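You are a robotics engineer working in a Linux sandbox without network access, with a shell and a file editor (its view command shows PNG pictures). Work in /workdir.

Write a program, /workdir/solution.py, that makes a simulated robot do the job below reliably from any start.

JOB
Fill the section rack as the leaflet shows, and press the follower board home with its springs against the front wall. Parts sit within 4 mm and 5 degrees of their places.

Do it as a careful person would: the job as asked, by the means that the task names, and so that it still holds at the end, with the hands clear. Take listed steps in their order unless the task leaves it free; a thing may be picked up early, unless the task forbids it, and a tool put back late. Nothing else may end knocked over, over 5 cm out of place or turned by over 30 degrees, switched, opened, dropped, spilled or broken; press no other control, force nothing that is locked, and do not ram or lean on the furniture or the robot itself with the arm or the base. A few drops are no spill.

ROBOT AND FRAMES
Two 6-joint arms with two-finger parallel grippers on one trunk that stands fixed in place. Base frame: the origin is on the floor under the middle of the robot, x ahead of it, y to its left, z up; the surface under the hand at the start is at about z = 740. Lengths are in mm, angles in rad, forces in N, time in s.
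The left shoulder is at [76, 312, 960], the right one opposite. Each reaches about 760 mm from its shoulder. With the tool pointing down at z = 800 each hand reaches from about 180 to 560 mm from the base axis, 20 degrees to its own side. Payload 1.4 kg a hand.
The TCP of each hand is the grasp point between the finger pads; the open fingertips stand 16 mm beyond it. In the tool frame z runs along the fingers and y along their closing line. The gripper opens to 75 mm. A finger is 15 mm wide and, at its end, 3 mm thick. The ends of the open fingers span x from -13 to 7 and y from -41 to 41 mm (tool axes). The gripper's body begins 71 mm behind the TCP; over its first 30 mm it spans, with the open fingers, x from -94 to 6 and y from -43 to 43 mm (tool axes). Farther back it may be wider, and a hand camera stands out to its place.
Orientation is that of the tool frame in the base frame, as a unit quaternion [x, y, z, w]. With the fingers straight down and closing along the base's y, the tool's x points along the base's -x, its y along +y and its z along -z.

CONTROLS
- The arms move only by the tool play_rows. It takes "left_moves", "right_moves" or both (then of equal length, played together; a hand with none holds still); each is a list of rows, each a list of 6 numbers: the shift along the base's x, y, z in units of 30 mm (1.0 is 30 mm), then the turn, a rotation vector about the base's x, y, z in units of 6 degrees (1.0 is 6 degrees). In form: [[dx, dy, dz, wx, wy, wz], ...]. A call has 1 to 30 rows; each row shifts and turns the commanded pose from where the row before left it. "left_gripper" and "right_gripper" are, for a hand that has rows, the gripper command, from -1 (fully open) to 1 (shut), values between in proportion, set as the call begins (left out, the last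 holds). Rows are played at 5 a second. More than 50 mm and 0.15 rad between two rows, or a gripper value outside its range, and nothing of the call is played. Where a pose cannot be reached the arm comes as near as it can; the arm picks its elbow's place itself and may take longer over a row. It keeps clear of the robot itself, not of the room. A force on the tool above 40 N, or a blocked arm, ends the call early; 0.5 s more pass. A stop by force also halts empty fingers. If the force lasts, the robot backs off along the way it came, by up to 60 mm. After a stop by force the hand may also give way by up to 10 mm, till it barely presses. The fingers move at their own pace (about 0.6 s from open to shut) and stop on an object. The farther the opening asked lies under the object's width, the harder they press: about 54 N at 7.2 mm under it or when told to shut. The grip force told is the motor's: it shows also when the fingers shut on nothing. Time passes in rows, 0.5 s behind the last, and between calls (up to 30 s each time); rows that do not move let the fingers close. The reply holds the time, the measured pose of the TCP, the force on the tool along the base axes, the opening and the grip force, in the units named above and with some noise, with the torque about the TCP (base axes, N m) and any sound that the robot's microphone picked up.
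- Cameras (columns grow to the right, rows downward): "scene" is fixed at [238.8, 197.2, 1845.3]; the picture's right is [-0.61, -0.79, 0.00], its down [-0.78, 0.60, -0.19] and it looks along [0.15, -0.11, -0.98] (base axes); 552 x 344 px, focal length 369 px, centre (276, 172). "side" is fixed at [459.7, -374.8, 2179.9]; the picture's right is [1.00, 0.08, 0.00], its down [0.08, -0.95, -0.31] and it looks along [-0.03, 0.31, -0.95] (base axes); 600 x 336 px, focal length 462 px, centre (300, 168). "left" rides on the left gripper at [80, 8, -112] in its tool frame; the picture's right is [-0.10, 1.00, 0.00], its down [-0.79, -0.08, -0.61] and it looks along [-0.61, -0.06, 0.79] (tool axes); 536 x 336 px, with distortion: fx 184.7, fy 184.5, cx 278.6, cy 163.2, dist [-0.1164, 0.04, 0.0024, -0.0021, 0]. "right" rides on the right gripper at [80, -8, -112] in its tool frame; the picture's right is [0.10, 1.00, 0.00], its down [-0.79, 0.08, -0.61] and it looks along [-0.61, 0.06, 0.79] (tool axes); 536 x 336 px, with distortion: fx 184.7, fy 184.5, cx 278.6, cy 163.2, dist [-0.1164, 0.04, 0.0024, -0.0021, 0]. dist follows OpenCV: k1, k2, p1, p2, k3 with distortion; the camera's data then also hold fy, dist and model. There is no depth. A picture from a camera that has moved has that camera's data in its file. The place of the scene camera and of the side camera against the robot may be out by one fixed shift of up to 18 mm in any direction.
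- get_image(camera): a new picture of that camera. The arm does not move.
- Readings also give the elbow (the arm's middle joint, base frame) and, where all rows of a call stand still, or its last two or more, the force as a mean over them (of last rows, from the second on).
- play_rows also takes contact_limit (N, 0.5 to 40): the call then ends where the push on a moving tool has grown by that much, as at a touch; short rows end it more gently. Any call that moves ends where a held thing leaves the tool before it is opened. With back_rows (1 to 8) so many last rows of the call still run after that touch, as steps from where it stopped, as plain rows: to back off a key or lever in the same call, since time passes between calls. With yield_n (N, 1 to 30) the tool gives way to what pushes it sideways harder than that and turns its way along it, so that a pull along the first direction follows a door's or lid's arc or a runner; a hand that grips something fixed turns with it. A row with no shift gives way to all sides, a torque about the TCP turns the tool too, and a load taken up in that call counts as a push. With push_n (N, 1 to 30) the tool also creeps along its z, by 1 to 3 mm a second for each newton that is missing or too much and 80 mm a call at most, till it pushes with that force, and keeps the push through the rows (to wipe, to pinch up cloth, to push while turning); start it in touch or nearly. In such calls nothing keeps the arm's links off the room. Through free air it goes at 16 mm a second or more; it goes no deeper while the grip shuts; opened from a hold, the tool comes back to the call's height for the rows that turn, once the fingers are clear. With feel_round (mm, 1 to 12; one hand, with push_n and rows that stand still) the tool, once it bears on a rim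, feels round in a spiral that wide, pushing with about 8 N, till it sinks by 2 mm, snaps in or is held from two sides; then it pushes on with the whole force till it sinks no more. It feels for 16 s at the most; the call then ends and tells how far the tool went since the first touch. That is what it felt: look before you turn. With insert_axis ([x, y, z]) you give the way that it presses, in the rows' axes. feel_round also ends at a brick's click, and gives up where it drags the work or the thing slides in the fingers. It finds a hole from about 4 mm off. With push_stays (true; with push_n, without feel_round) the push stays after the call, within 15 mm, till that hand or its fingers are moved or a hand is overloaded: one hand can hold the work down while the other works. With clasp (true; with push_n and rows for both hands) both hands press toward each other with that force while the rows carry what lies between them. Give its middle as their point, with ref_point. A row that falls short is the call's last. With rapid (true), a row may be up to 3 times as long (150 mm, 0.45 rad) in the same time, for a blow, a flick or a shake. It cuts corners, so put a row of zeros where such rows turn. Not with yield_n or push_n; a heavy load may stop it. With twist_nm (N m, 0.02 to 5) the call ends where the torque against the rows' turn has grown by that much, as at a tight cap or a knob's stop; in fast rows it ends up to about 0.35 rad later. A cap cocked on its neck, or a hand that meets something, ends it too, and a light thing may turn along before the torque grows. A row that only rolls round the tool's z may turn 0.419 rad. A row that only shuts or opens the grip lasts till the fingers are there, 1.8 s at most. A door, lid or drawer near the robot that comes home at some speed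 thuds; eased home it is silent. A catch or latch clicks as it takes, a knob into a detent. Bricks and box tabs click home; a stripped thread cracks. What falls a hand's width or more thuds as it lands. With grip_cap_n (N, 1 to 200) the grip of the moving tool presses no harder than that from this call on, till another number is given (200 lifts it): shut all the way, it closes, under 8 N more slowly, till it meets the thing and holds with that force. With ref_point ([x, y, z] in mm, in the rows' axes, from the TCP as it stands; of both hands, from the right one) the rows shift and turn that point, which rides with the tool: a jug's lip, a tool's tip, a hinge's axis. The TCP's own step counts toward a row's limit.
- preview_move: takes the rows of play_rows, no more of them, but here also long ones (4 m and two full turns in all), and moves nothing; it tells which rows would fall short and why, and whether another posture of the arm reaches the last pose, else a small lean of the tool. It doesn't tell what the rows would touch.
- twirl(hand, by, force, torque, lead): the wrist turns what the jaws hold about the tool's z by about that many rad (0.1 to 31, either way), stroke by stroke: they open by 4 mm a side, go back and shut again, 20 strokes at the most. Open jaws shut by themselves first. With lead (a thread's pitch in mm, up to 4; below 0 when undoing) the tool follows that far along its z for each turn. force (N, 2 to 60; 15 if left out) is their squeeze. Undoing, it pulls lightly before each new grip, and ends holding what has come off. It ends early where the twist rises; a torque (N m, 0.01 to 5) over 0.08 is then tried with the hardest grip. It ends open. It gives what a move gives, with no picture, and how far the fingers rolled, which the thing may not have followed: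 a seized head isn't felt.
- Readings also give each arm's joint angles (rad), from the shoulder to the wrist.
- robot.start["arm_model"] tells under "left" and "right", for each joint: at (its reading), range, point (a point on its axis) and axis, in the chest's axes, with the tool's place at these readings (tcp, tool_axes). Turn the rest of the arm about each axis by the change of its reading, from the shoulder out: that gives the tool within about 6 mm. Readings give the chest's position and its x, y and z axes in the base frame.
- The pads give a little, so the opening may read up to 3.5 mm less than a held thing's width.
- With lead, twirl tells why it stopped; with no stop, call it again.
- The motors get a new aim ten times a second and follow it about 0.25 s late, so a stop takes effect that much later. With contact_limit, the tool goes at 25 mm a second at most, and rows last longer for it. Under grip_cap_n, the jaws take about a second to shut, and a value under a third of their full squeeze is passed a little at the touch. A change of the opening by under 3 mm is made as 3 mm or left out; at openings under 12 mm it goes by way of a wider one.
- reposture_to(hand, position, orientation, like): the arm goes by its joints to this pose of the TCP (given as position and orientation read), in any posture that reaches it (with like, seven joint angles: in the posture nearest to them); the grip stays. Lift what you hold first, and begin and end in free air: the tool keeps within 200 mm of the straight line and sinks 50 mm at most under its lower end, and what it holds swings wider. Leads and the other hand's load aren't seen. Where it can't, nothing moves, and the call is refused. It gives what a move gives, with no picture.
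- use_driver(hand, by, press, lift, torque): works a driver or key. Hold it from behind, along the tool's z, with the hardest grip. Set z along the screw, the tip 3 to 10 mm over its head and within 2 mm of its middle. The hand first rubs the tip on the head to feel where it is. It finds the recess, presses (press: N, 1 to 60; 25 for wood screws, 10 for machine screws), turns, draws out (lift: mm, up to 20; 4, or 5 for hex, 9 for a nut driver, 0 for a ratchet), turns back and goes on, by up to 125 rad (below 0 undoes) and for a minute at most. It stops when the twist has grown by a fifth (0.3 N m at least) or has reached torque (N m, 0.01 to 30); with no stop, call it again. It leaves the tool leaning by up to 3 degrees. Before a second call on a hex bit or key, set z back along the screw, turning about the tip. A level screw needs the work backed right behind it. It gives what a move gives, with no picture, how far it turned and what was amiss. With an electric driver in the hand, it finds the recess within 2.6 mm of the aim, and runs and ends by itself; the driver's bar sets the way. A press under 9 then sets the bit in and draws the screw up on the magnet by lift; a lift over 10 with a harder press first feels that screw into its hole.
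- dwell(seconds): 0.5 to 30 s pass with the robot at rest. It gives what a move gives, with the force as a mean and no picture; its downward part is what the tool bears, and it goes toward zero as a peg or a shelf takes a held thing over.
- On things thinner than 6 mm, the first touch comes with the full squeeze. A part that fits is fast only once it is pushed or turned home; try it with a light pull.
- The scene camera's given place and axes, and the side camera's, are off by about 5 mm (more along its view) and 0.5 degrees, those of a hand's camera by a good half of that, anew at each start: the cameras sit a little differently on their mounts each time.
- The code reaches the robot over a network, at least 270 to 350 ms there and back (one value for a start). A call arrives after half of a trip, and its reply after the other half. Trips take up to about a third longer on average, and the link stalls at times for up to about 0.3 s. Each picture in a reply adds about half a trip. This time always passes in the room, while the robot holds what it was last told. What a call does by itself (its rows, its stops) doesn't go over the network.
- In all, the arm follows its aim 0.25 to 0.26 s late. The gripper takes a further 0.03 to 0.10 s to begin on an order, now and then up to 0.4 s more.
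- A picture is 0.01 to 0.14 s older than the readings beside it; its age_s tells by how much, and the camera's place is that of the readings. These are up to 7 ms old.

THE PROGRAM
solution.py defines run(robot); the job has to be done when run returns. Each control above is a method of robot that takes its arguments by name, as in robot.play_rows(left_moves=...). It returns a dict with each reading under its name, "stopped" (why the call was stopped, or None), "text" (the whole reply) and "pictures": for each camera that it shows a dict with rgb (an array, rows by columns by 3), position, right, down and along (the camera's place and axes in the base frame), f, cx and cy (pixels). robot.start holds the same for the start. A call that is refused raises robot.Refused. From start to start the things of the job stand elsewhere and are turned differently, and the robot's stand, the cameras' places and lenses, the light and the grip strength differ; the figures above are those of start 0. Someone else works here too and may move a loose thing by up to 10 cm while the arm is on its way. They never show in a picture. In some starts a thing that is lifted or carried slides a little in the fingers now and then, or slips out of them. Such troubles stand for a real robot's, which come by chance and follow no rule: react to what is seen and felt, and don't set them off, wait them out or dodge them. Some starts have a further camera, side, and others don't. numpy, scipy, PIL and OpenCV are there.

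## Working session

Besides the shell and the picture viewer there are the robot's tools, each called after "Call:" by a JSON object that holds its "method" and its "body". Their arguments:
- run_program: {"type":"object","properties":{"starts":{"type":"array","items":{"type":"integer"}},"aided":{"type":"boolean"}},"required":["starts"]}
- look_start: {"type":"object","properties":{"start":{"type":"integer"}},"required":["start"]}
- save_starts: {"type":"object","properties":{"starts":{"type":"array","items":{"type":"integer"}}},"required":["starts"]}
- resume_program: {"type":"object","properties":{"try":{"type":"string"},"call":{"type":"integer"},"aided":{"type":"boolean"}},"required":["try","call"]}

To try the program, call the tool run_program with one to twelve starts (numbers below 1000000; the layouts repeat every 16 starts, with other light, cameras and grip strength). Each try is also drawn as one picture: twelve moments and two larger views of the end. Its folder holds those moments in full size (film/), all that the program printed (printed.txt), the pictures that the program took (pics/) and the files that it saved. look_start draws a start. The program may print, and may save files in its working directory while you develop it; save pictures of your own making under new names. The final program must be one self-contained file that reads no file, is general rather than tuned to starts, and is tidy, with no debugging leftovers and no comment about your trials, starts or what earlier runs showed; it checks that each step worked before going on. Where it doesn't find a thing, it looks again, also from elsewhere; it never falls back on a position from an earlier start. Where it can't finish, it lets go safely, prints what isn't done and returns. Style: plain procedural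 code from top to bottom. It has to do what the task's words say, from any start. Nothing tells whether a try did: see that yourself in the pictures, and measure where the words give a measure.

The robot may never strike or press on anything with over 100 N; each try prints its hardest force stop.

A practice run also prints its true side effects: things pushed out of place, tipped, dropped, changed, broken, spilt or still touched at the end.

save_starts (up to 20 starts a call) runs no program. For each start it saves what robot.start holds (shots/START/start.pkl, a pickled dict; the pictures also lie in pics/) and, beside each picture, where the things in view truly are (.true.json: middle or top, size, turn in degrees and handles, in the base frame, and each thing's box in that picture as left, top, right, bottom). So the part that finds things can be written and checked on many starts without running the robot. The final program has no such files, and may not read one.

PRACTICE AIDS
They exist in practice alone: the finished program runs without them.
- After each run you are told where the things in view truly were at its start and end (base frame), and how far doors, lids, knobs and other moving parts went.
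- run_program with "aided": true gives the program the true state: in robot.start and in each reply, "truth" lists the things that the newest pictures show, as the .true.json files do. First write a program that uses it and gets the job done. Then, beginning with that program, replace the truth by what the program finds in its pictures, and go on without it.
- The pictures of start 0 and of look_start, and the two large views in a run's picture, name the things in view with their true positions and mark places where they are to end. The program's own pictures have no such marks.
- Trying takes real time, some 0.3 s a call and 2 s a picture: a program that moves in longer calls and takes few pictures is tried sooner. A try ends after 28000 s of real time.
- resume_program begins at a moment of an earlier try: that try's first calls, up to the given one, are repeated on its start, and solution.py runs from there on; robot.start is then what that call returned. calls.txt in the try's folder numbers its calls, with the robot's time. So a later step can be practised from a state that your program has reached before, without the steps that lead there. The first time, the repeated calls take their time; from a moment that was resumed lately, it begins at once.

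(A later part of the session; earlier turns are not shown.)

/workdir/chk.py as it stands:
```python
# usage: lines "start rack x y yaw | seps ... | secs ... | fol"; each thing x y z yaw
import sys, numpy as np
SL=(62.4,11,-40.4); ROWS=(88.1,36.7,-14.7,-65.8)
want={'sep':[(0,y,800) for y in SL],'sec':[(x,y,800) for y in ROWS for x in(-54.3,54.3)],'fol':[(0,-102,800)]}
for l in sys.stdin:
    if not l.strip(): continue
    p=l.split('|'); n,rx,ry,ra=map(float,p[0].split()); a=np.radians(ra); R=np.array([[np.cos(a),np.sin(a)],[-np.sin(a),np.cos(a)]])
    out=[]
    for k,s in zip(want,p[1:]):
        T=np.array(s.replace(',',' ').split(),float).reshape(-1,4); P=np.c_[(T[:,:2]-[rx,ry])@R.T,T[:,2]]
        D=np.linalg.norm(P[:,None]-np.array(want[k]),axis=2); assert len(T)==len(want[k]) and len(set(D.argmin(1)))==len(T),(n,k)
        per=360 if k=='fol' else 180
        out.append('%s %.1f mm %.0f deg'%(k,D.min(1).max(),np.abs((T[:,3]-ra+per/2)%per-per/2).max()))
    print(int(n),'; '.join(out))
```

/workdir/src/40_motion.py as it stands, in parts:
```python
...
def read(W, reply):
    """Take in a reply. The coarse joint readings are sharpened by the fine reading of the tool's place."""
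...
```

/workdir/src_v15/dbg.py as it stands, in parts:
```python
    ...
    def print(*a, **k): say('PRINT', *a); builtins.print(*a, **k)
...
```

```bash
cd /workdir && python3 chk.py <<'EOF'
272 487 46 3|485 57 800 3,488 5 800 3,482 109 800 3|540 35 800 3,543 -17 800 -177,535 138 800 -177,435 -24 800 -177,427 132 800 -177,432 28 800 -177,430 79 800 -177,537 86 800 3|492 -56 800 3
273 473 57 -90|433 58 800 -90,484 58 800 -90,536 57 800 -90|458 112 800 -90,406 112 800 -90,562 3 800 -90,459 3 800 -90,562 112 800 90,406 4 800 -90,511 112 800 90,511 3 800 -90|371 57 800 -90
274 469 31 -97|429 35 800 -97,531 22 800 -97,480 29 800 -97|408 93 800 -97,396 -15 800 -97,513 79 800 83,448 -22 800 83,564 72 800 83,499 -28 800 83,461 85 800 83,550 -35 800 83|367 44 800 -97
275 436 -2 -82|498 8 800 -82,396 -8 800 -82,447 -1 800 -82|379 -65 800 -82,413 49 800 -81,516 65 800 -82,532 -44 800 -82,465 57 800 99,482 -51 800 98,362 42 800 -81,429 -59 800 -82|335 -17 800 -82
276 433 130 -89|444 130 800 -89,496 131 800 -89,392 130 800 -89|416 185 800 91,366 183 800 -89,521 187 800 91,368 74 800 -89,523 78 800 91,471 77 800 91,469 186 800 91,418 76 800 -89|331 128 800 -89
277 360 40 -90|320 40 800 -90,371 39 800 -90,423 39 800 -90|449 -15 800 90,345 -15 800 90,397 95 800 90,398 -14 800 90,448 95 800 90,295 -15 800 -90,295 95 800 -90,345 94 800 -90|258 40 800 -90
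278 401 150 -86|463 154 800 -86,412 150 800 94,361 148 800 -86|390 96 800 94,332 200 800 -86,486 210 800 94,338 92 800 -86,492 102 800 94,441 99 800 -86,434 207 800 94,383 204 800 -86|299 144 800 -86
279 441 55 -93|400 57 800 -93,503 51 800 -93,452 54 800 -93|476 -1 800 -93,378 112 800 -93,532 105 800 87,372 3 800 87,527 -4 800 87,423 2 800 -93,481 108 800 87,428 110 800 -93|339 60 800 -93
280 398 -19 169|385 -80 800 -11,396 -30 800 -11,405 21 800 -11|453 -15 800 -11,337 -44 800 -11,443 -66 800 -11,327 -95 800 -11,347 7 800 -11,434 -117 800 -11,357 56 800 -11,463 35 800 -11|418 81 800 169
281 491 99 -95|451 103 800 -95,502 97 800 -95,554 93 800 -95|481 155 800 -95,430 159 800 -95,574 37 800 -95,471 46 800 -96,585 145 800 84,419 50 800 -96,534 150 800 -95,523 42 800 -95|389 108 800 -96
282 426 -23 -86|438 -23 800 -86,489 -19 800 -86,386 -26 800 -86|357 27 800 94,365 -81 800 -86,511 38 800 -86,416 -77 800 -86,460 33 800 -86,519 -71 800 94,408 31 800 94,468 -74 800 94|325 -30 800 -86
283 446 84 -89|406 82 800 -89,457 83 800 -89,509 85 800 -89|483 139 800 91,379 136 800 -89,536 32 800 91,381 27 800 91,534 140 800 91,432 30 800 -89,431 138 800 91,485 30 800 -89|344 82 800 -89
EOF
```

```text
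272 sep 1.9 mm 0 deg; sec 2.4 mm 0 deg; fol 0.4 mm 0 deg
273 sep 1.1 mm 0 deg; sec 1.8 mm 0 deg; fol 0.0 mm 0 deg
274 sep 1.4 mm 0 deg; sec 2.4 mm 0 deg; fol 0.9 mm 0 deg
275 sep 1.3 mm 0 deg; sec 2.1 mm 1 deg; fol 0.8 mm 0 deg
276 sep 0.9 mm 0 deg; sec 1.7 mm 0 deg; fol 0.2 mm 0 deg
277 sep 1.2 mm 0 deg; sec 1.3 mm 0 deg; fol 0.0 mm 0 deg
278 sep 0.9 mm 0 deg; sec 1.4 mm 0 deg; fol 1.1 mm 0 deg
279 sep 0.8 mm 0 deg; sec 1.3 mm 0 deg; fol 0.4 mm 0 deg
280 sep 1.1 mm 0 deg; sec 1.4 mm 0 deg; fol 0.6 mm 0 deg
281 sep 1.0 mm 0 deg; sec 1.8 mm 1 deg; fol 0.4 mm 1 deg
282 sep 1.3 mm 0 deg; sec 1.7 mm 0 deg; fol 0.8 mm 0 deg
283 sep 1.4 mm 0 deg; sec 1.6 mm 0 deg; fol 0.2 mm 0 deg
```

```bash
cd /workdir && awk '/^-- section/{c++} c==1' runs/076_start278/out.txt | cut -c1-170 | head -70
```

```text
-- section 1 at [432. 357.] left cost 0.5 G [  0.5   0.2 103.9] [  -0.9  -10.  -174.9] -> [-54.  88.] 0 t 413.3
   25 grab      67 c [-203.    39.9   53.8] z -0.2..-0.1 rot [ 0.1  0.  -5.7] 
      grip 36.7
   26 lift      79(22) c [-201.6   46.2   81. ] z 24.9..29.1 rot [ 1.1 -1.8 -5.6] 
   27 insert    81/69 c [-56.3  95.8 192.1] z 127.4..151.1 rot [  4.7 -10.6  -1.4] 
   28 line_up   85/68 c [-56.2  86.5 179.1] z 120.2..130.5 rot [ 0.7 -5.2 -0.1] 
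      lined     c [-56.2  86.5 179.1] z 120.2..130.5 rot [ 0.7 -5.2 -0.1] q3 63
   29 enter_rim 85/66 c [-54.8  87.2 161.1] z 106.3..107.9 rot [-0.2 -0.7 -0.3] 
   30 enter_sec 85/73 c [-54.1  87.  158.4] z 103.4..105.3 rot [ 1.1 -0.5 -0.3] 
      lined     c [-56.2  87.5 179.3] z 121.2..129.7 rot [ 0.4 -4.3 -0.2] q3 62
   31 enter_rim 85/67 c [-54.8  87.8 164.3] z 109.3..111.4 rot [ 0.6 -0.9  0.2] 
   32 enter_sec 85/68 c [-53.7  89.7 166.4] z 109.9..115.0 rot [ 1.9 -1.9  0.2] 
      lined     c [-56.1  86.1 181. ] z 122.2..132.3 rot [ 0.7 -5.  -0.1] q3 63
   33 enter_rim 86/73 c [-55.1  83.9 161.6] z 106.8..108.4 rot [-0.3 -0.7 -0.2] 
   34 enter_sec 85/71 c [-54.1  87.3 157.5] z 102.7..104.3 rot [ 1.5 -0.2 -0.2] 
      lined     c [-55.4  86.4 178.7] z 120.4..129.4 rot [ 0.2 -4.6  0.1] q3 62
   35 enter_rim 86/72 c [-55.8  85.2 163.5] z 108.1..111.0 rot [-0.1 -1.5  0.1] 
   36 enter_sec 85/71 c [-53.9  85.5 157.2] z 102.5..103.9 rot [ 0.7 -0.4 -0. ] 
      lined     c [-56.5  88.  179.8] z 121.3..130.7 rot [-0.2 -4.9 -0. ] q3 59
   37 enter_rim 85/69 c [-55.6  85.2 165.1] z 109.7..112.6 rot [-0.5 -1.3  0.2] 
      lined     c [-55.8  86.2 180.3] z 121.9..131.1 rot [-0.7 -4.6 -0.2] q3 59
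   38 enter_rim 85/72 c [-55.5  85.  164.1] z 108.8..111.5 rot [-0.3 -1.3  0. ] 
   39 enter_sec 85/67 c [-53.   84.2 157.1] z 102.8..103.5 rot [ 0.5 -0.2  0. ] 
      lined     c [-56.   87.9 180.1] z 121.8..130.6 rot [ 0.  -4.7 -0. ] q3 61
   40 enter_rim 86/67 c [-55.5  87.7 163.3] z 108.2..110.3 rot [ 0.2 -1.  -0.1] 
   41 enter_sec 86/68 c [-53.8  86.2 157.5] z 102.7..104.4 rot [ 1.1 -0.4 -0. ] 
PRINT Taking a fresh look, since the section does not go in.
STATE s7 t 642.8 calls 280
stock 9 views rac(407,151,-86) sec(-10,0,1) sec(348,358,96) sec(347,-96,98) sec(439,-84,95) sec(253,-92,85) sec(549,365,63) sec(255,404,89) sec(557,-53,156) fol(431,-208,
   l dq [ 0.1  0.  -0.3 -2.8  1.1  1.8] sag [ 0.7 -0.2  0.3] base [-7.8  0.6 -1.   0.  -0.  -0. ] mount [ 0.5  2.7 -1.4] [-0.   0.2  0. ]
   r dq [ 0.2  0.7  0.4 -0.9 -0.3  2.8] sag [0.4 0.  0.1] base [ 4.3 -1.7  0.7 -0.  -0.   0. ] mount [ 0.5  0.4 -0.1] [0.1 0.  0. ]
STATE s8 t 704.4 calls 304
   42 set_down  83 c [-209.3   46.7  187.5] z 132.8..134.2 rot [  0.3  -0.7 -20.5] 
   43 set_down  84 c [-207.2   39.9   61.3] z 6.4..8.3 rot [ -0.5  -0.8 -20.4] 
      let go c [-207.7   44.7   52.6] z -1.5..-1.3 rot [ -0.1  -0.1 -20.7] open 55
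   44 set_down  80 c [-209.3   44.6   53.7] z -0.3..-0.2 rot [  0.   -0.  -19.8] 
   45 seat_part 87/74 c [ -0.  -40.2  61. ] z 17.0..17.1 rot [ 0.  -0.   0.1] 
STATE s9 t 753.8 calls 324
```

```bash
cd /workdir && for n in 280 276 274 272; do echo == $n; grep -E "enter_rim|enter_sec|lined|^-- " runs/076_start$n/out.txt | python3 -c "
import sys
B=sys.stdin.read().split('-- ')
for b in B:
    if b.count('enter_rim')>1: print(b)
" | cut -c1-150; done
```

```text
== 280
section 5 at [ 541. -254.] right cost 0.2 G [ -0.2   0.  105.5] [ -0.  10. 180.] -> [54. 37.] 0 t 664.2
      lined     c [ 55.2  34.5 180. ] z 121.5..130.8 rot [-0.   4.9  0.3] q3 91
   45 enter_rim 86/67 c [ 55.7  38.9 157.8] z 103.2..104.5 rot [ 1.5 -0.1  0. ] 
   46 enter_sec 86/64 c [ 55.6  40.6 157.8] z 102.7..104.9 rot [-0.   1.1  0.5] 
      lined     c [ 55.5  34.2 179.5] z 120.1..131.3 rot [-1.2  5.4 -0.1] q3 94
   48 enter_rim 86/64 c [ 55.1  36.  156. ] z 101.3..102.7 rot [0.9 0.3 0. ] 
   49 enter_sec 86/64 c [ 54.9  40.5 157.3] z 102.8..103.8 rot [-0.1  0.5  0.5] 
      lined     c [ 56.2  34.6 178.9] z 119.4..131.0 rot [-1.3  5.6 -0.3] q3 95
   51 enter_rim 85/71 c [ 55.4  35.8 157.8] z 102.6..104.9 rot [ 0.7  0.9 -0.2] 
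   52 enter_sec 86/62 c [ 54.8  35.2 138.2] z 83.4..85.0 rot [ 0.3 -0.7  0.1] 

== 276
section 3 at [353. 342.] left cost 1.0 G [  0.9   0.2 104. ] [  -1.8  -19.9 -174.7] -> [54. 88.] 0 t 590.1
      lined     c [ 58.7  86.6 178.8] z 120.1..130.0 rot [ 0.4 -5.  -0.2] q3 66
   38 enter_rim 80/57 c [ 54.1  88.2 165.3] z 110.6..112.0 rot [ 1.1 -0.3 -0.3] 
      lined     c [ 58.2  87.7 180.2] z 121.5..131.3 rot [ 0.2 -5.1 -0.3] q3 64
   40 enter_rim 82/61 c [ 52.4  88.4 163.2] z 108.4..110.1 rot [ 0.7 -0.6 -0.5] 
   41 enter_sec 83/58 c [ 55.2  88.6 141.3] z 85.9..88.9 rot [ 0.5 -1.3 -0.4] 

section 4 at [244. -97.] left cost 0.4 G [ -0.3   0.  105.5] [ -0.  15. 180.] -> [ 54. -15.] 180 t 1001.8
      lined     c [ 57.8 -15.8 179.1] z 119.9..130.8 rot [ 0.4 -5.6 -0.1] q3 74
   68 enter_rim 81/70 c [ 51.6 -15.7 166.2] z 111.9..112.6 rot [ 0.7 -0.   0.3] 
      lined     c [ 58.2 -15.6 181.1] z 121.5..133.3 rot [ 1.1 -5.8  0. ] q3 74
   70 enter_rim 81/70 c [ 52.9 -17.9 157.2] z 103.1..103.2 rot [-0.1 -0.   0.1] 
   71 enter_sec 80/67 c [ 54.5 -16.1 136.5] z 82.3..82.8 rot [ 0.3  0.2 -0.1] 

== 274
section 3 at [ 519. -207.] right cost 0.0 G [ -0.1   0.  105.5] [ -0.   5. 180.] -> [ 54. -15.] 0 t 1072.0
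      lined     c [ 55.9 -15.8 181.2] z 121.5..133.4 rot [0.5 6.1 0.2] q3 80
   62 enter_rim 83/76 c [ 56.  -14.7 158.5] z 104.3..104.7 rot [ 0.1  0.2 -0.1] 
   63 enter_sec 83/77 c [ 56.2 -13.8 157. ] z 101.9..104.1 rot [ 2.3 -0.2 -0.2] 
      lined     c [ 55.3 -16.2 179.9] z 120.3..132.0 rot [0.7 5.9 0.3] q3 80
   65 enter_rim 84/75 c [ 56.5 -14.9 159.6] z 105.2..106.0 rot [0.2 0.4 0.1] 
   66 enter_sec 84/68 c [ 52.9 -17.3 141.1] z 85.8..88.4 rot [-0.8  1.   0.6] 

== 272
section 5 at [300. 289.] left cost 0.0 G [  0.1   0.  105.5] [180.   5. 180.] -> [-54.  37.] 0 t 735.1
      lined     c [-56.   33.7 179.8] z 120.9..131.2 rot [-0.1 -5.4  0.1] q3 83
   51 enter_rim 85/72 c [-54.7  35.3 161.5] z 107.4..107.6 rot [-0.1 -0.  -0.1] 
   52 enter_sec 85/67 c [-53.8  40.1 159.6] z 102.5..108.9 rot [-0.3 -3.3 -0.3] 
      lined     c [-56.5  35.6 178.9] z 119.7..130.5 rot [-0.7 -5.4  0. ] q3 83
   54 enter_rim 85/73 c [-55.7  33.7 160.8] z 106.4..107.3 rot [-0.2 -0.4  0.2] 
   55 enter_sec 85/68 c [-54.4  35.2 139.7] z 85.3..86.1 rot [ 0.3  0.3 -0.1] 
```

```bash
cd /workdir && cat src/20_shapes.py src/30_vision.py
```

```text
# ---------------------------------------------------------------- shapes
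# Each thing has its origin in the middle of its foot, x along its length and z up.
# The rack's x runs along the separators and its front wall is at -y. The follower's springs are at its -y.

RACK_HEIGHT, RACK_FLOOR, RACK_INNER = 116.0, 6.0, (109.0, 114.0)
SLOTS = (62.4, 11.0, -40.4)
HALF = {'rack': (121, 125), 'separator': (113, 1), 'follower': (108, 5), 'stand': (74, 22),
        'section': (54, 24), 'leaning section': (54, 24), 'tipped section': (54, 24), 'lying section': (54, 54)}
HEIGHT = {'rack': RACK_HEIGHT, 'separator': 88.0, 'follower': 108.0,
          'section': 108.0, 'leaning section': 108.0, 'tipped section': 108.0, 'lying section': 48.0}
FOOT = {kind: TABLE + 8 * (kind in ('separator', 'follower')) for kind in HEIGHT}
NOTCH = 19.4
PLAIN, TOP, GROOVE = 0, 1, 2

# A finger from its tip back: z, thickness and the x of its slanted edge, in the tool frame.
FINGER = np.array([(16, 2.5, -3), (0, 6.5, -9), (-20, 12.5, -25), (-40, 20.5, -43), (-52, 24, -60), (-62, 24, -94)])


def box(x0, x1, y0, y1, z0, z1):
    return [(x0, y0, z0), (x1, y1, z1)]


def outline(x, y, z, style):
    """A level rectangle, run so that its inside lies to the left."""
    c = [(-x, -y, z), (x, -y, z), (x, y, z), (-x, y, z)]
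    return [(c[k], c[(k + 1) % 4], style) for k in range(4)]


def shape_of(kind):
    """Edges (from, to, style) and solid boxes of a thing."""
    (x, y), h = HALF[kind], HEIGHT[kind]
    edges = outline(x, y, 0, PLAIN) + [((s * x, t * y, 0), (s * x, t * y, h), PLAIN) for s in (-1, 1) for t in (-1, 1)]
    boxes = [box(-x, x, -y, y, 0, h)]
    if kind == 'rack':
        a, b = RACK_INNER
        edges += outline(x, y, h, TOP) + [(q, p, style) for p, q, style in outline(a, b, h, TOP)]
        boxes = [box(-x, -a, -y, y, 0, h), box(a, x, -y, y, 0, h), box(-a, a, -y, -b, 0, h), box(-a, a, b, y, 0, h),
                 box(-14, 14, -b, b, 0, RACK_FLOOR), box(-a, -93, -b, b, 0, RACK_FLOOR), box(93, a, -b, b, 0, RACK_FLOOR)]
        for s in (-1, 1):
            edges += [((s * 14, -s * b, RACK_FLOOR), (s * 14, s * b, RACK_FLOOR), TOP),
                      ((s * 93, s * b, RACK_FLOOR), (s * 93, -s * b, RACK_FLOOR), TOP),
                      ((16, s * b, 0), (91, s * b, 0), PLAIN), ((-16, s * b, 0), (-91, s * b, 0), PLAIN)]
            edges += [((s * a, slot, 22), (s * a, slot, h - 8), GROOVE) for slot in SLOTS]
    elif kind == 'leaning section':
        edges = [e for e in edges if e[0][0] == e[1][0]] + [((s * x, -y, h), (s * x, y, h), PLAIN) for s in (-1, 1)]
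        boxes = [box(-x, x, -0.3, 0.3, 0, h)]
        for s, z in product((-1, 1), (0, h)):
            edges += [((-36, s * NOTCH, z), (36, s * NOTCH, z), PLAIN)]
        for s in (-1, 1):
            edges += [((s * 51, t, 3), (s * 51, t, h - 3), PLAIN) for t in (-0.3, 0.3)]
            edges += [((-51, t, 54 + s * 51), (51, t, 54 + s * 51), PLAIN) for t in (-0.3, 0.3)]
            boxes += [box(s * 52.5 - 1.5, s * 52.5 + 1.5, -y, y, 0, h),
                      box(-x, x, -NOTCH, NOTCH, 52.5 + s * 52.5, 55.5 + s * 52.5)]
    elif kind == 'section':
        edges = [e for e in edges if e[0][0] == e[1][0]]
        boxes = [box(-x, x, -NOTCH, NOTCH, 0, h), box(-x, -46, -y, y, 0, h), box(46, x, -y, y, 0, h)]
        for s in (-1, 1):
            edges += [((s * x, -s * y, h), (s * x, s * y, h), TOP),
                      ((s * 36, s * NOTCH, h), (-s * 36, s * NOTCH, h), TOP),
                      ((s * 53, s * y, h), (s * 47, s * y, h), TOP), ((-s * 47, s * y, h), (-s * 53, s * y, h), TOP),
                      ((s * 36, s * NOTCH, 0), (-s * 36, s * NOTCH, 0), PLAIN)]
    elif kind == 'tipped section':
        edges = outline(x, y, 0, PLAIN) + outline(x, y, h, TOP)
        edges += [((s * x, t * NOTCH, 18), (s * x, t * NOTCH, h - 18), PLAIN) for s in (-1, 1) for t in (-1, 1)]
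        boxes = [box(-x, x, -NOTCH, NOTCH, 0, h), box(-x, x, -y, y, 0, 8), box(-x, x, -y, y, h - 8, h)]
    elif kind == 'lying section':
        edges = [e for e in edges if e[0][0] == e[1][0]]
        boxes = [box(-x, x, -y, y, 0, 24), box(-x, -51, -y, y, 0, h), box(51, x, -y, y, 0, h),
                 box(-x, x, -y, -51, 0, 24 + NOTCH), box(-x, x, 51, y, 0, 24 + NOTCH)]
        edges += outline(51, 51, 24.3, PLAIN)
        for s in (-1, 1):
            edges += [((s * x, -s * y, h), (s * x, s * y, h), TOP),
                      ((s * 36, s * y, 24 + NOTCH), (-s * 36, s * y, 24 + NOTCH), TOP),
                      ((s * 36, s * y, 24 - NOTCH), (-s * 36, s * y, 24 - NOTCH), PLAIN)]
    else:
        edges += outline(x, y, h, TOP)
    return edges, boxes


def sampled(kind, step=5.0):
    """Points along the edges of a thing with their directions and styles, and its boxes."""
    edges, boxes = shape_of(kind)
    points, along, styles, numbers = [], [], [], []
    for number, (p, q, style) in enumerate(edges):
        d = np.subtract(q, p)
        n = max(2, int(np.linalg.norm(d) / step))
        points += [p + d * (k + 0.5) / n for k in range(n)]
        along += [d / np.linalg.norm(d)] * n
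        styles += [style] * n
        numbers += [number] * n
    return {'points': np.array(points), 'along': np.array(along), 'style': np.array(styles),
            'edge': np.array(numbers), 'boxes': np.array(boxes, float)}


SHAPES = {kind: sampled(kind) for kind in HEIGHT}


def finger_points(side, opening):
    return np.array([(x, side * (opening / 2 + y), z) for z, thick, back in FINGER
                     for x in (back, 7) for y in (0, thick)], float)


def hand_boxes(opening):
    w = opening / 2
    return np.array([box(-94, 8, -46, 46, -220, -62), box(60, 102, -28, 28, -133, -89), box(-10, 7, -w - 7, w + 7, -5, 16),
                     box(-30, 7, -w - 14, w + 14, -25, -5), box(-62, 7, -w - 24, w + 24, -62, -25)], float)


BODY = np.r_[grid(-94, 8, -46, 46, -101, -62), grid(55, 107, -33, 33, -138, -84), grid(-80, -8, -36, 36, -200, -125, 40)]
CORNERS = [(x, s * y, z) for s in (-1, 1)
           for x, y, z in ((102, 28, -133), (102, 28, -89), (-94, 46, -62), (-25, 42, -20), (0, 32, 16), (-80, 0, -200))]


def hand_points(opening):
    z = np.linspace(16, -62, 27)
    thick, back = (np.interp(-z, -FINGER[:, 0], FINGER[:, k]) for k in (1, 2))
    return np.concatenate([BODY] + [np.c_[7 + (back - 7) * u, side * (opening / 2 + thick * v), z]
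                                    for side in (-1, 1) for u, v in ((0, 0), (0, 1), (0.5, 0.5), (1, 0))])


def body_room(hand, q):
    """How far the hand and its camera keep from the robot's shoulders and from the wider deck below them."""
    X = apply(forward(hand, q), CORNERS)
    return np.minimum(np.maximum(X[..., 0] - 170, X[..., 2] - 910), X[..., 0] - 110).min(-1)


def thing_points(kind):
    (x, y), h = HALF[kind], HEIGHT[kind]
    return grid(-x, x, -y, y, 0, h, 15.0)


def middle_of(kind, M):
    return apply(M, [(0, 0, HEIGHT[kind] / 2)])[0]


def foot_points(kind):
    x, y = HALF[kind]
    return grid(-x, x, -y, y, 0, 0, 15.0)


def clearance(points, solids):
    """Least distance of points (..., n, 3) from the table and from solids (kind, pose); below 0 inside."""
    least = points[..., 2].min(-1) - TABLE
    for kind, M in solids:
        local = apply(inverse(M), points)
        for low, high in SHAPES[kind]['boxes']:
            out = np.abs(local - (low + high) / 2) - (high - low) / 2
            least = np.minimum(least, (np.linalg.norm(np.maximum(out, 0), axis=-1) + np.minimum(out.max(-1), 0)).min(-1))
    return least


def gap(points, kind, M):
    """Least level distance of points (..., n, 3) from the ground that a thing covers."""
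    out = np.abs(apply(inverse(M), points)[..., :2]) - HALF[kind]
    return np.linalg.norm(np.maximum(out, 0), axis=-1).min(-1)


# ---------------------------------------------------------------- pictures

def project(view, X):
    """Pixels of points in the camera's frame, and their derivatives by those points."""
    z = np.maximum(X[:, 2], 1.0)
    x, y = X[:, 0] / z, X[:, 1] / z
    k1, k2, p1, p2, k3 = view['dist']
    r2 = np.minimum(x * x + y * y, 9.0)
    g, dg = 1 + r2 * (k1 + r2 * (k2 + r2 * k3)), 2 * (k1 + r2 * (2 * k2 + 3 * r2 * k3))
    uv = np.c_[x * g + 2 * p1 * x * y + p2 * (r2 + 2 * x * x), y * g + p1 * (r2 + 2 * y * y) + 2 * p2 * x * y]
    a, b, c = g + dg * x * x, dg * x * y, g + dg * y * y
    D = np.stack([np.c_[a, b, -a * x - b * y], np.c_[b, c, -b * x - c * y]], 1) / z[:, None, None]
    return uv * view['focal'] + view['centre'], D * view['focal'][:, None]


def camera_of(picture):
    axes = np.array([picture['right'], picture['down'], picture['along']]).T
    return pose(Rotation.from_matrix(axes).as_matrix(), picture['position'])


def smoothed(rgb):
    image = cv2.GaussianBlur(rgb.astype(np.float32), (0, 0), 0.6)
    return image * (190 / np.percentile(image, 97))


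def make_view(W, hand, picture):
    """A hand camera's picture with the arms' joints and the pixels that its own gripper leaves free."""
    joints = dict(W['joints'])
    joints[hand] = backward(hand, camera_of(picture) @ inverse(W['mount'][hand]))
    view = {'hand': hand, 'joints': joints, 'opening': dict(W['opening']), 'image': smoothed(picture['rgb']),
            'dist': picture['dist'], 'focal': np.array([picture['f'], picture['fy']]),
            'centre': np.array([picture['cx'], picture['cy']]) - 0.5}
    free = np.ones(view['image'].shape[:2], np.uint8)
    body = [(x, y, z) for x in (-40, 8) for y in (-46, 46) for z in (-62, -125)]
    to_camera = inverse(W['mount'][hand] @ twist(W['cal'][hand][MOUNT]))
    for points in (finger_points(-1, W['opening'][hand]), finger_points(1, W['opening'][hand]), body):
        uv = project(view, apply(to_camera, points))[0]
        cv2.fillConvexPoly(free, cv2.convexHull(np.round(uv).astype(np.int32)), 0)
    view['free'] = cv2.erode(free, np.ones((7, 7), np.uint8), borderValue=0)
    return view


def pixels_at(image, uv):
    u, v = np.clip(uv + 0.5, 0, np.subtract(image.shape[1::-1], 1)).astype(int).T
    return image[v, u]


def is_free(view, uv):
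    return pixels_at(view['free'], uv) > 0


def is_hidden(points, eye, solids, beyond=1.0):
    """Which rays from the eye meet one of the solids (boxes, pose) before they reach their points."""
    hidden = np.zeros(len(points), bool)
    for boxes, M in solids:
        back = inverse(M)
        start = apply(back, [eye])
        ray = (apply(back, points) - start + 1e-9).T[:, None]
        t0, t1 = (boxes[:, 0] + 0.2 - start).T[..., None] / ray, (boxes[:, 1] - 0.2 - start).T[..., None] / ray
        enter, leave = np.minimum(t0, t1).max(0), np.maximum(t0, t1).min(0)
        hidden |= ((enter < leave) & (leave > 0) & (enter < beyond)).any(0)
    return hidden


def is_doubled(uv, normal, length, owner, edge):
    """Which points of a thing fall on another of its edges that shows at a larger scale."""
    a, b = cKDTree(uv).query_pairs(6, output_type='ndarray').T
    same = ((owner[a] == owner[b]) & (edge[a] != edge[b]) & (np.abs((normal[a] * normal[b]).sum(1)) > 0.95)
            & (np.abs(((uv[a] - uv[b]) * normal[a]).sum(1)) < 1))
    return np.isin(np.arange(len(uv)), np.where(length[a] < length[b], a, b)[same])


def find_edges(view, uv, normal, style, reach):
    """Offset (px) of the likeliest picture edge along each normal, and a weight for it."""
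    steps = np.arange(-np.ceil(reach.max()) - 2.5, np.ceil(reach.max()) + 2.6, 0.5)
    colour = 0
    for aside in (-1.2, 0, 1.2):
        xy = uv[:, None] + normal[:, None] * steps[:, None] + aside * (normal[:, ::-1] * [1, -1])[:, None]
        xy = xy.astype(np.float32)
        colour = colour + cv2.remap(view['image'], xy[..., 0], xy[..., 1], cv2.INTER_LINEAR,
                                    borderMode=cv2.BORDER_REPLICATE) / 3
    change = colour[:, 6:-2] - colour[:, 2:-6]
    strength = np.linalg.norm(change, axis=2)
    strength = np.where(((style == TOP) & (reach > 3))[:, None] & (change[..., 0] > 0), 0.25 * strength, strength)
    groove = 1.5 * (colour[:, :-8, 0] + colour[:, 8:, 0] - 2 * colour[:, 4:-4, 0])
    strength = np.where((style == GROOVE)[:, None], np.maximum(groove, 0), strength)
    steps = steps[5:-5]
    before, here, after = strength[:, :-2], strength[:, 1:-1], strength[:, 2:]
    score = ((here >= before) & (here > after) & (np.abs(steps) <= reach[:, None])) * np.minimum(here, 40)
    score = score * np.exp(-(steps / reach[:, None]) ** 2)
    at = np.arange(len(uv)), score.argmax(1)
    fine = 0.25 * (before[at] - after[at]) / np.minimum(before[at] - 2 * here[at] + after[at], -1e-6)
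    return steps[at[1]] + np.clip(fine, -0.25, 0.25), np.clip((here[at] - 5) / 14, 0, 1) * (score[at] > 0)


# ---------------------------------------------------------------- the estimate of arms and things
# One Kalman filter holds both arms' calibrations and the poses of all things. A held thing's pose is
# kept in its tool's frame.

ARM_AT = {'left': slice(0, 27), 'right': slice(27, 54)}


def standing(kind, mm, degrees):
    """How unsure the pose of a thing is that stands on the table or in its stand."""
    sway = {'separator': 1.5, 'follower': 0.8}.get(kind, 0.05)
    return spread_of(mm, mm, 0.1, sway, 0.05, degrees)


def unsettle(W, things, frame, spread):
    """Allow for these things having moved together, by a twist of a frame given beside their poses."""
    A = np.zeros((len(W['cov']), 6))
    for thing in things:
        A[thing['at']] = carry(inverse(thing['pose']) @ frame) * spread
    W['cov'] = W['cov'] + A @ A.T


def put_at(W, thing, M, spread, frame=None):
    """Forget what was known of a thing's pose."""
    thing['pose'] = M
    W['cov'][thing['at'], :] = W['cov'][:, thing['at']] = 0
    unsettle(W, [thing], M if frame is None else frame, spread)


def add_thing(W, kind, M, spread):
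    n = len(W['cov'])
    W['cov'] = np.pad(W['cov'], (0, 6))
    thing = {'at': slice(n, n + 6), 'kind': kind, 'hand': None, 'place': None, 'seen': (0, 0.0)}
    put_at(W, thing, M, spread)
    W['things'].append(thing)
    return thing


def forget(W, things):
    kept = [t for t in W['things'] if t not in things]
    at = np.r_[tuple(ARM_AT.values()) + tuple(t['at'] for t in kept)]
    W['things'], W['cov'] = kept, W['cov'][np.ix_(at, at)]
    for number, thing in enumerate(kept):
        thing['at'] = slice(54 + 6 * number, 60 + 6 * number)


def rack_of(W):
    return W['things'][0]


def held_by(W, hand):
    return next((t for t in W['things'] if t['hand'] == hand), None)


def free_hands(W):
    return [hand for hand in HANDS if not held_by(W, hand)]


def placed(W):
    return [t for t in W['things'] if t['place'] is not None and not t['hand']]


def loose(W, kind=None):
    return [t for t in W['things'][1:] if t['place'] is None and not t['hand'] and kind in (None, t['kind'])]


def moved_to(W, thing, M, spread):
    """Note that a standing thing is now at about M. The rack takes its parts along."""
    things = [thing] + placed(W) * (thing['kind'] == 'rack')
    motion = twist(untwist(M @ inverse(thing['pose'])))
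    for t in things:
        t['pose'] = motion @ t['pose']
    unsettle(W, things, M, spread)


def tool_of(W, hand):
    return true_tool(hand, W['cal'][hand], W['joints'][hand])


def pose_of(W, thing):
    return tool_of(W, thing['hand']) @ thing['pose'] if thing['hand'] else thing['pose']


def eye_of(W, view):
    hand = view['hand']
    cal = W['cal'][hand]
    return true_tool(hand, cal, view['joints'][hand]) @ W['mount'][hand] @ twist(cal[MOUNT])


def tool_slopes(hand, cal, q):
    """The tool's twist in its own frame per unit of each calibration value."""
    moved = inverse(true_tool(hand, cal, q)) @ np.array([true_tool(hand, cal + d, q) for d in np.eye(len(cal)) * 1e-5])
    return np.c_[moved[:, :3, 3], moved[:, 2, 1], moved[:, 0, 2], moved[:, 1, 0]].T / 1e-5


def slopes_in(M, points, pull):
    """Change of pull . point per twist of the frame M, for points that ride in it."""
    local = pull @ M[:3, :3]
    return np.c_[local, np.cross(apply(inverse(M), points), local)]


def edge_points(W, view, things, dx):
    """The edge points of things that a view should show, with the estimate moved by dx."""
    hand = view['hand']
    if 'slopes' not in view:
        view['slopes'] = {h: tool_slopes(h, W['cal'][h], view['joints'][h]) for h in HANDS}
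    cal = {h: W['cal'][h] + dx[ARM_AT[h]] for h in HANDS}
    tools = {h: true_tool(h, cal[h], view['joints'][h]) for h in HANDS}
    eye = tools[hand] @ W['mount'][hand] @ twist(cal[hand][MOUNT])
    poses = {id(t): tools.get(t['hand'], np.eye(4)) @ t['pose'] @ twist(dx[t['at']]) for t in W['things']}
    frames = [poses[id(t)] for t in things]
    shapes = [SHAPES[t['kind']] for t in things]
    owner = np.repeat(np.arange(len(things)), [len(shape['edge']) for shape in shapes])
    points = np.concatenate([apply(M, shape['points']) for M, shape in zip(frames, shapes)])
    along = np.concatenate([shape['along'] @ M[:3, :3].T for M, shape in zip(frames, shapes)])
    style, edge = (np.concatenate([shape[key] for shape in shapes]) for key in ('style', 'edge'))
    X = apply(inverse(eye), points)
    uv, D = project(view, X)
    tangent = np.einsum('nij,nj->ni', D, along @ eye[:3, :3])
    length = np.linalg.norm(tangent, axis=1)
    keep = (X[:, 2] > 20) & (length > 0.15) & is_free(view, uv)
    solids = [(SHAPES[t['kind']]['boxes'], poses[id(t)]) for t in W['things']]
    solids += [(hand_boxes(view['opening'][h]), tools[h]) for h in HANDS if h != hand]
    keep[keep] = ~is_hidden(points[keep], eye[:3, 3], solids)
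    for number, t in enumerate(things):
        if t['kind'] == 'separator':
            # of a thin board's twin edges only the outline counts, and its ends don't when it is seen edge-on
            if abs(apply(inverse(frames[number]), [eye[:3, 3]])[0, 1]) < 30:
                keep &= (owner != number) | (np.abs(along @ frames[number][:3, 0]) > 0.9)
            mine = keep & (owner == number)
            keep[mine] = ~is_hidden(points[mine], eye[:3, 3], [(shapes[number]['boxes'], frames[number])], np.inf)
    normal = tangent[:, ::-1] * [-1, 1] / (length[:, None] + 1e-9)
    keep[keep] = ~is_doubled(uv[keep], normal[keep], length[keep], owner[keep], edge[keep])
    points, owner, normal = points[keep], owner[keep], normal[keep]
    pull = np.einsum('ni,nij->nj', normal, D[keep]) @ eye[:3, :3].T
    J = np.zeros((len(points), len(dx)))
    J[:, ARM_AT[hand]] = -slopes_in(tools[hand], points, pull) @ view['slopes'][hand]
    J[:, ARM_AT[hand]][:, MOUNT] = -slopes_in(eye, points, pull)
    for number, t in enumerate(things):
        mine, carrier = owner == number, t['hand']
        if carrier:
            J[mine, ARM_AT[carrier]] += slopes_in(tools[carrier], points[mine], pull[mine]) @ view['slopes'][carrier]
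        J[mine, t['at']] = slopes_in(frames[number], points[mine], pull[mine])
    return uv[keep], normal, style[keep], J, owner, edge[keep]


def fit(W, views, things, dx, reaches):
    """Move the estimate until the things' edges lie on those of the views.

    Returns the move, the new covariance, and each thing's count of points and share of matched ones."""
    prior = np.linalg.inv(W['cov'])
    for limit in reaches:
        rows = []
        for view in views:
            uv, normal, style, J, owner, edge = edge_points(W, view, things, dx)
            if len(uv):
                doubt = np.sqrt(((J @ W['cov']) * J).sum(1))
                reach = np.clip(3 * doubt + 1, 2, limit)
                offset, weight = find_edges(view, uv, normal, style, reach)
                # points of one edge share their errors
                _, group, size = np.unique(owner * 100 + edge, return_inverse=True, return_counts=True)
                rows.append((J, offset, weight, owner, reach, 1 / (0.25 + 0.06 * size[group])))
        if not rows:
            return dx, W['cov'], [(0, 0.0)] * len(things)
        J, offset, weight, owner, reach, trust = (np.concatenate(column) for column in zip(*rows))
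        step = np.zeros_like(dx)
        for _ in range(4):
            w = trust * weight / (1 + ((offset - J @ step) / (reach / 3)) ** 2)
            information = prior + J.T @ (J * w[:, None])
            step = np.linalg.solve(information, J.T @ (w * offset) - prior @ dx)
        dx = dx + step
    match = np.minimum(2 * weight, 1) * np.exp(-(offset - J @ step) ** 2)
    seen = [(int((owner == k).sum()), match[owner == k].sum() / max(1, (owner == k).sum())) for k in range(len(things))]
    return dx, np.linalg.inv(information), seen


def age_trims(W, joints):
    """The small remainder of an arm's calibration holds only near the posture where it was seen."""
    for hand in HANDS:
        keep = np.exp(-0.03 - np.linalg.norm(joints[hand] - W['trimmed_at'][hand]) / 0.4)
        at = slice(ARM_AT[hand].start + TRIM.start, ARM_AT[hand].stop)
        W['cal'][hand][TRIM] *= keep
        W['cov'][at, :] *= keep
        W['cov'][:, at] *= keep
        W['cov'][at, at] += np.diag((1 - keep ** 2) * TRIM_SPREAD ** 2)
    W['trimmed_at'] = joints


def merit(seen):
    return sum(count * (share - 0.3) for count, share in seen)


def is_seen(thing, least=0.45):
    count, share = thing['seen']
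    return count >= 15 and share > least


def update(W, views, things, tries=1):
    """Take views of one moment into the estimate. Things that don't show where expected are left out."""
    age_trims(W, views[0]['joints'])
    root = np.linalg.cholesky(W['cov'])
    starts = [root @ W['random'].normal(size=len(root)) * (k > 0) for k in range(tries)]
    dx, cov, seen = max((fit(W, views, things, start, (14, 9, 6, 4, 2.5, 2)) for start in starts),
                        key=lambda result: merit(result[2]))
    for thing, result in zip(things, seen):
        thing['seen'] = result
    good = [t for t in things if is_seen(t)]
    if good:
        dx, cov, _ = fit(W, views, good, dx, (2.5, 2))
        W['cov'] = (cov + cov.T) / 2
        for hand in HANDS:
            W['cal'][hand] += dx[ARM_AT[hand]]
        for thing in W['things']:
            thing['pose'] = thing['pose'] @ twist(dx[thing['at']])
    return merit(seen)


def fork(W):
    """A copy of the estimate to try something on."""
    return dict(W, cal={hand: W['cal'][hand].copy() for hand in HANDS}, cov=W['cov'].copy(),
                things=[dict(thing) for thing in W['things']])


def adopt(W, trial):
    for thing, copy in zip(W['things'], trial['things']):
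        thing.update(copy)
    W.update(trial, things=W['things'])
```

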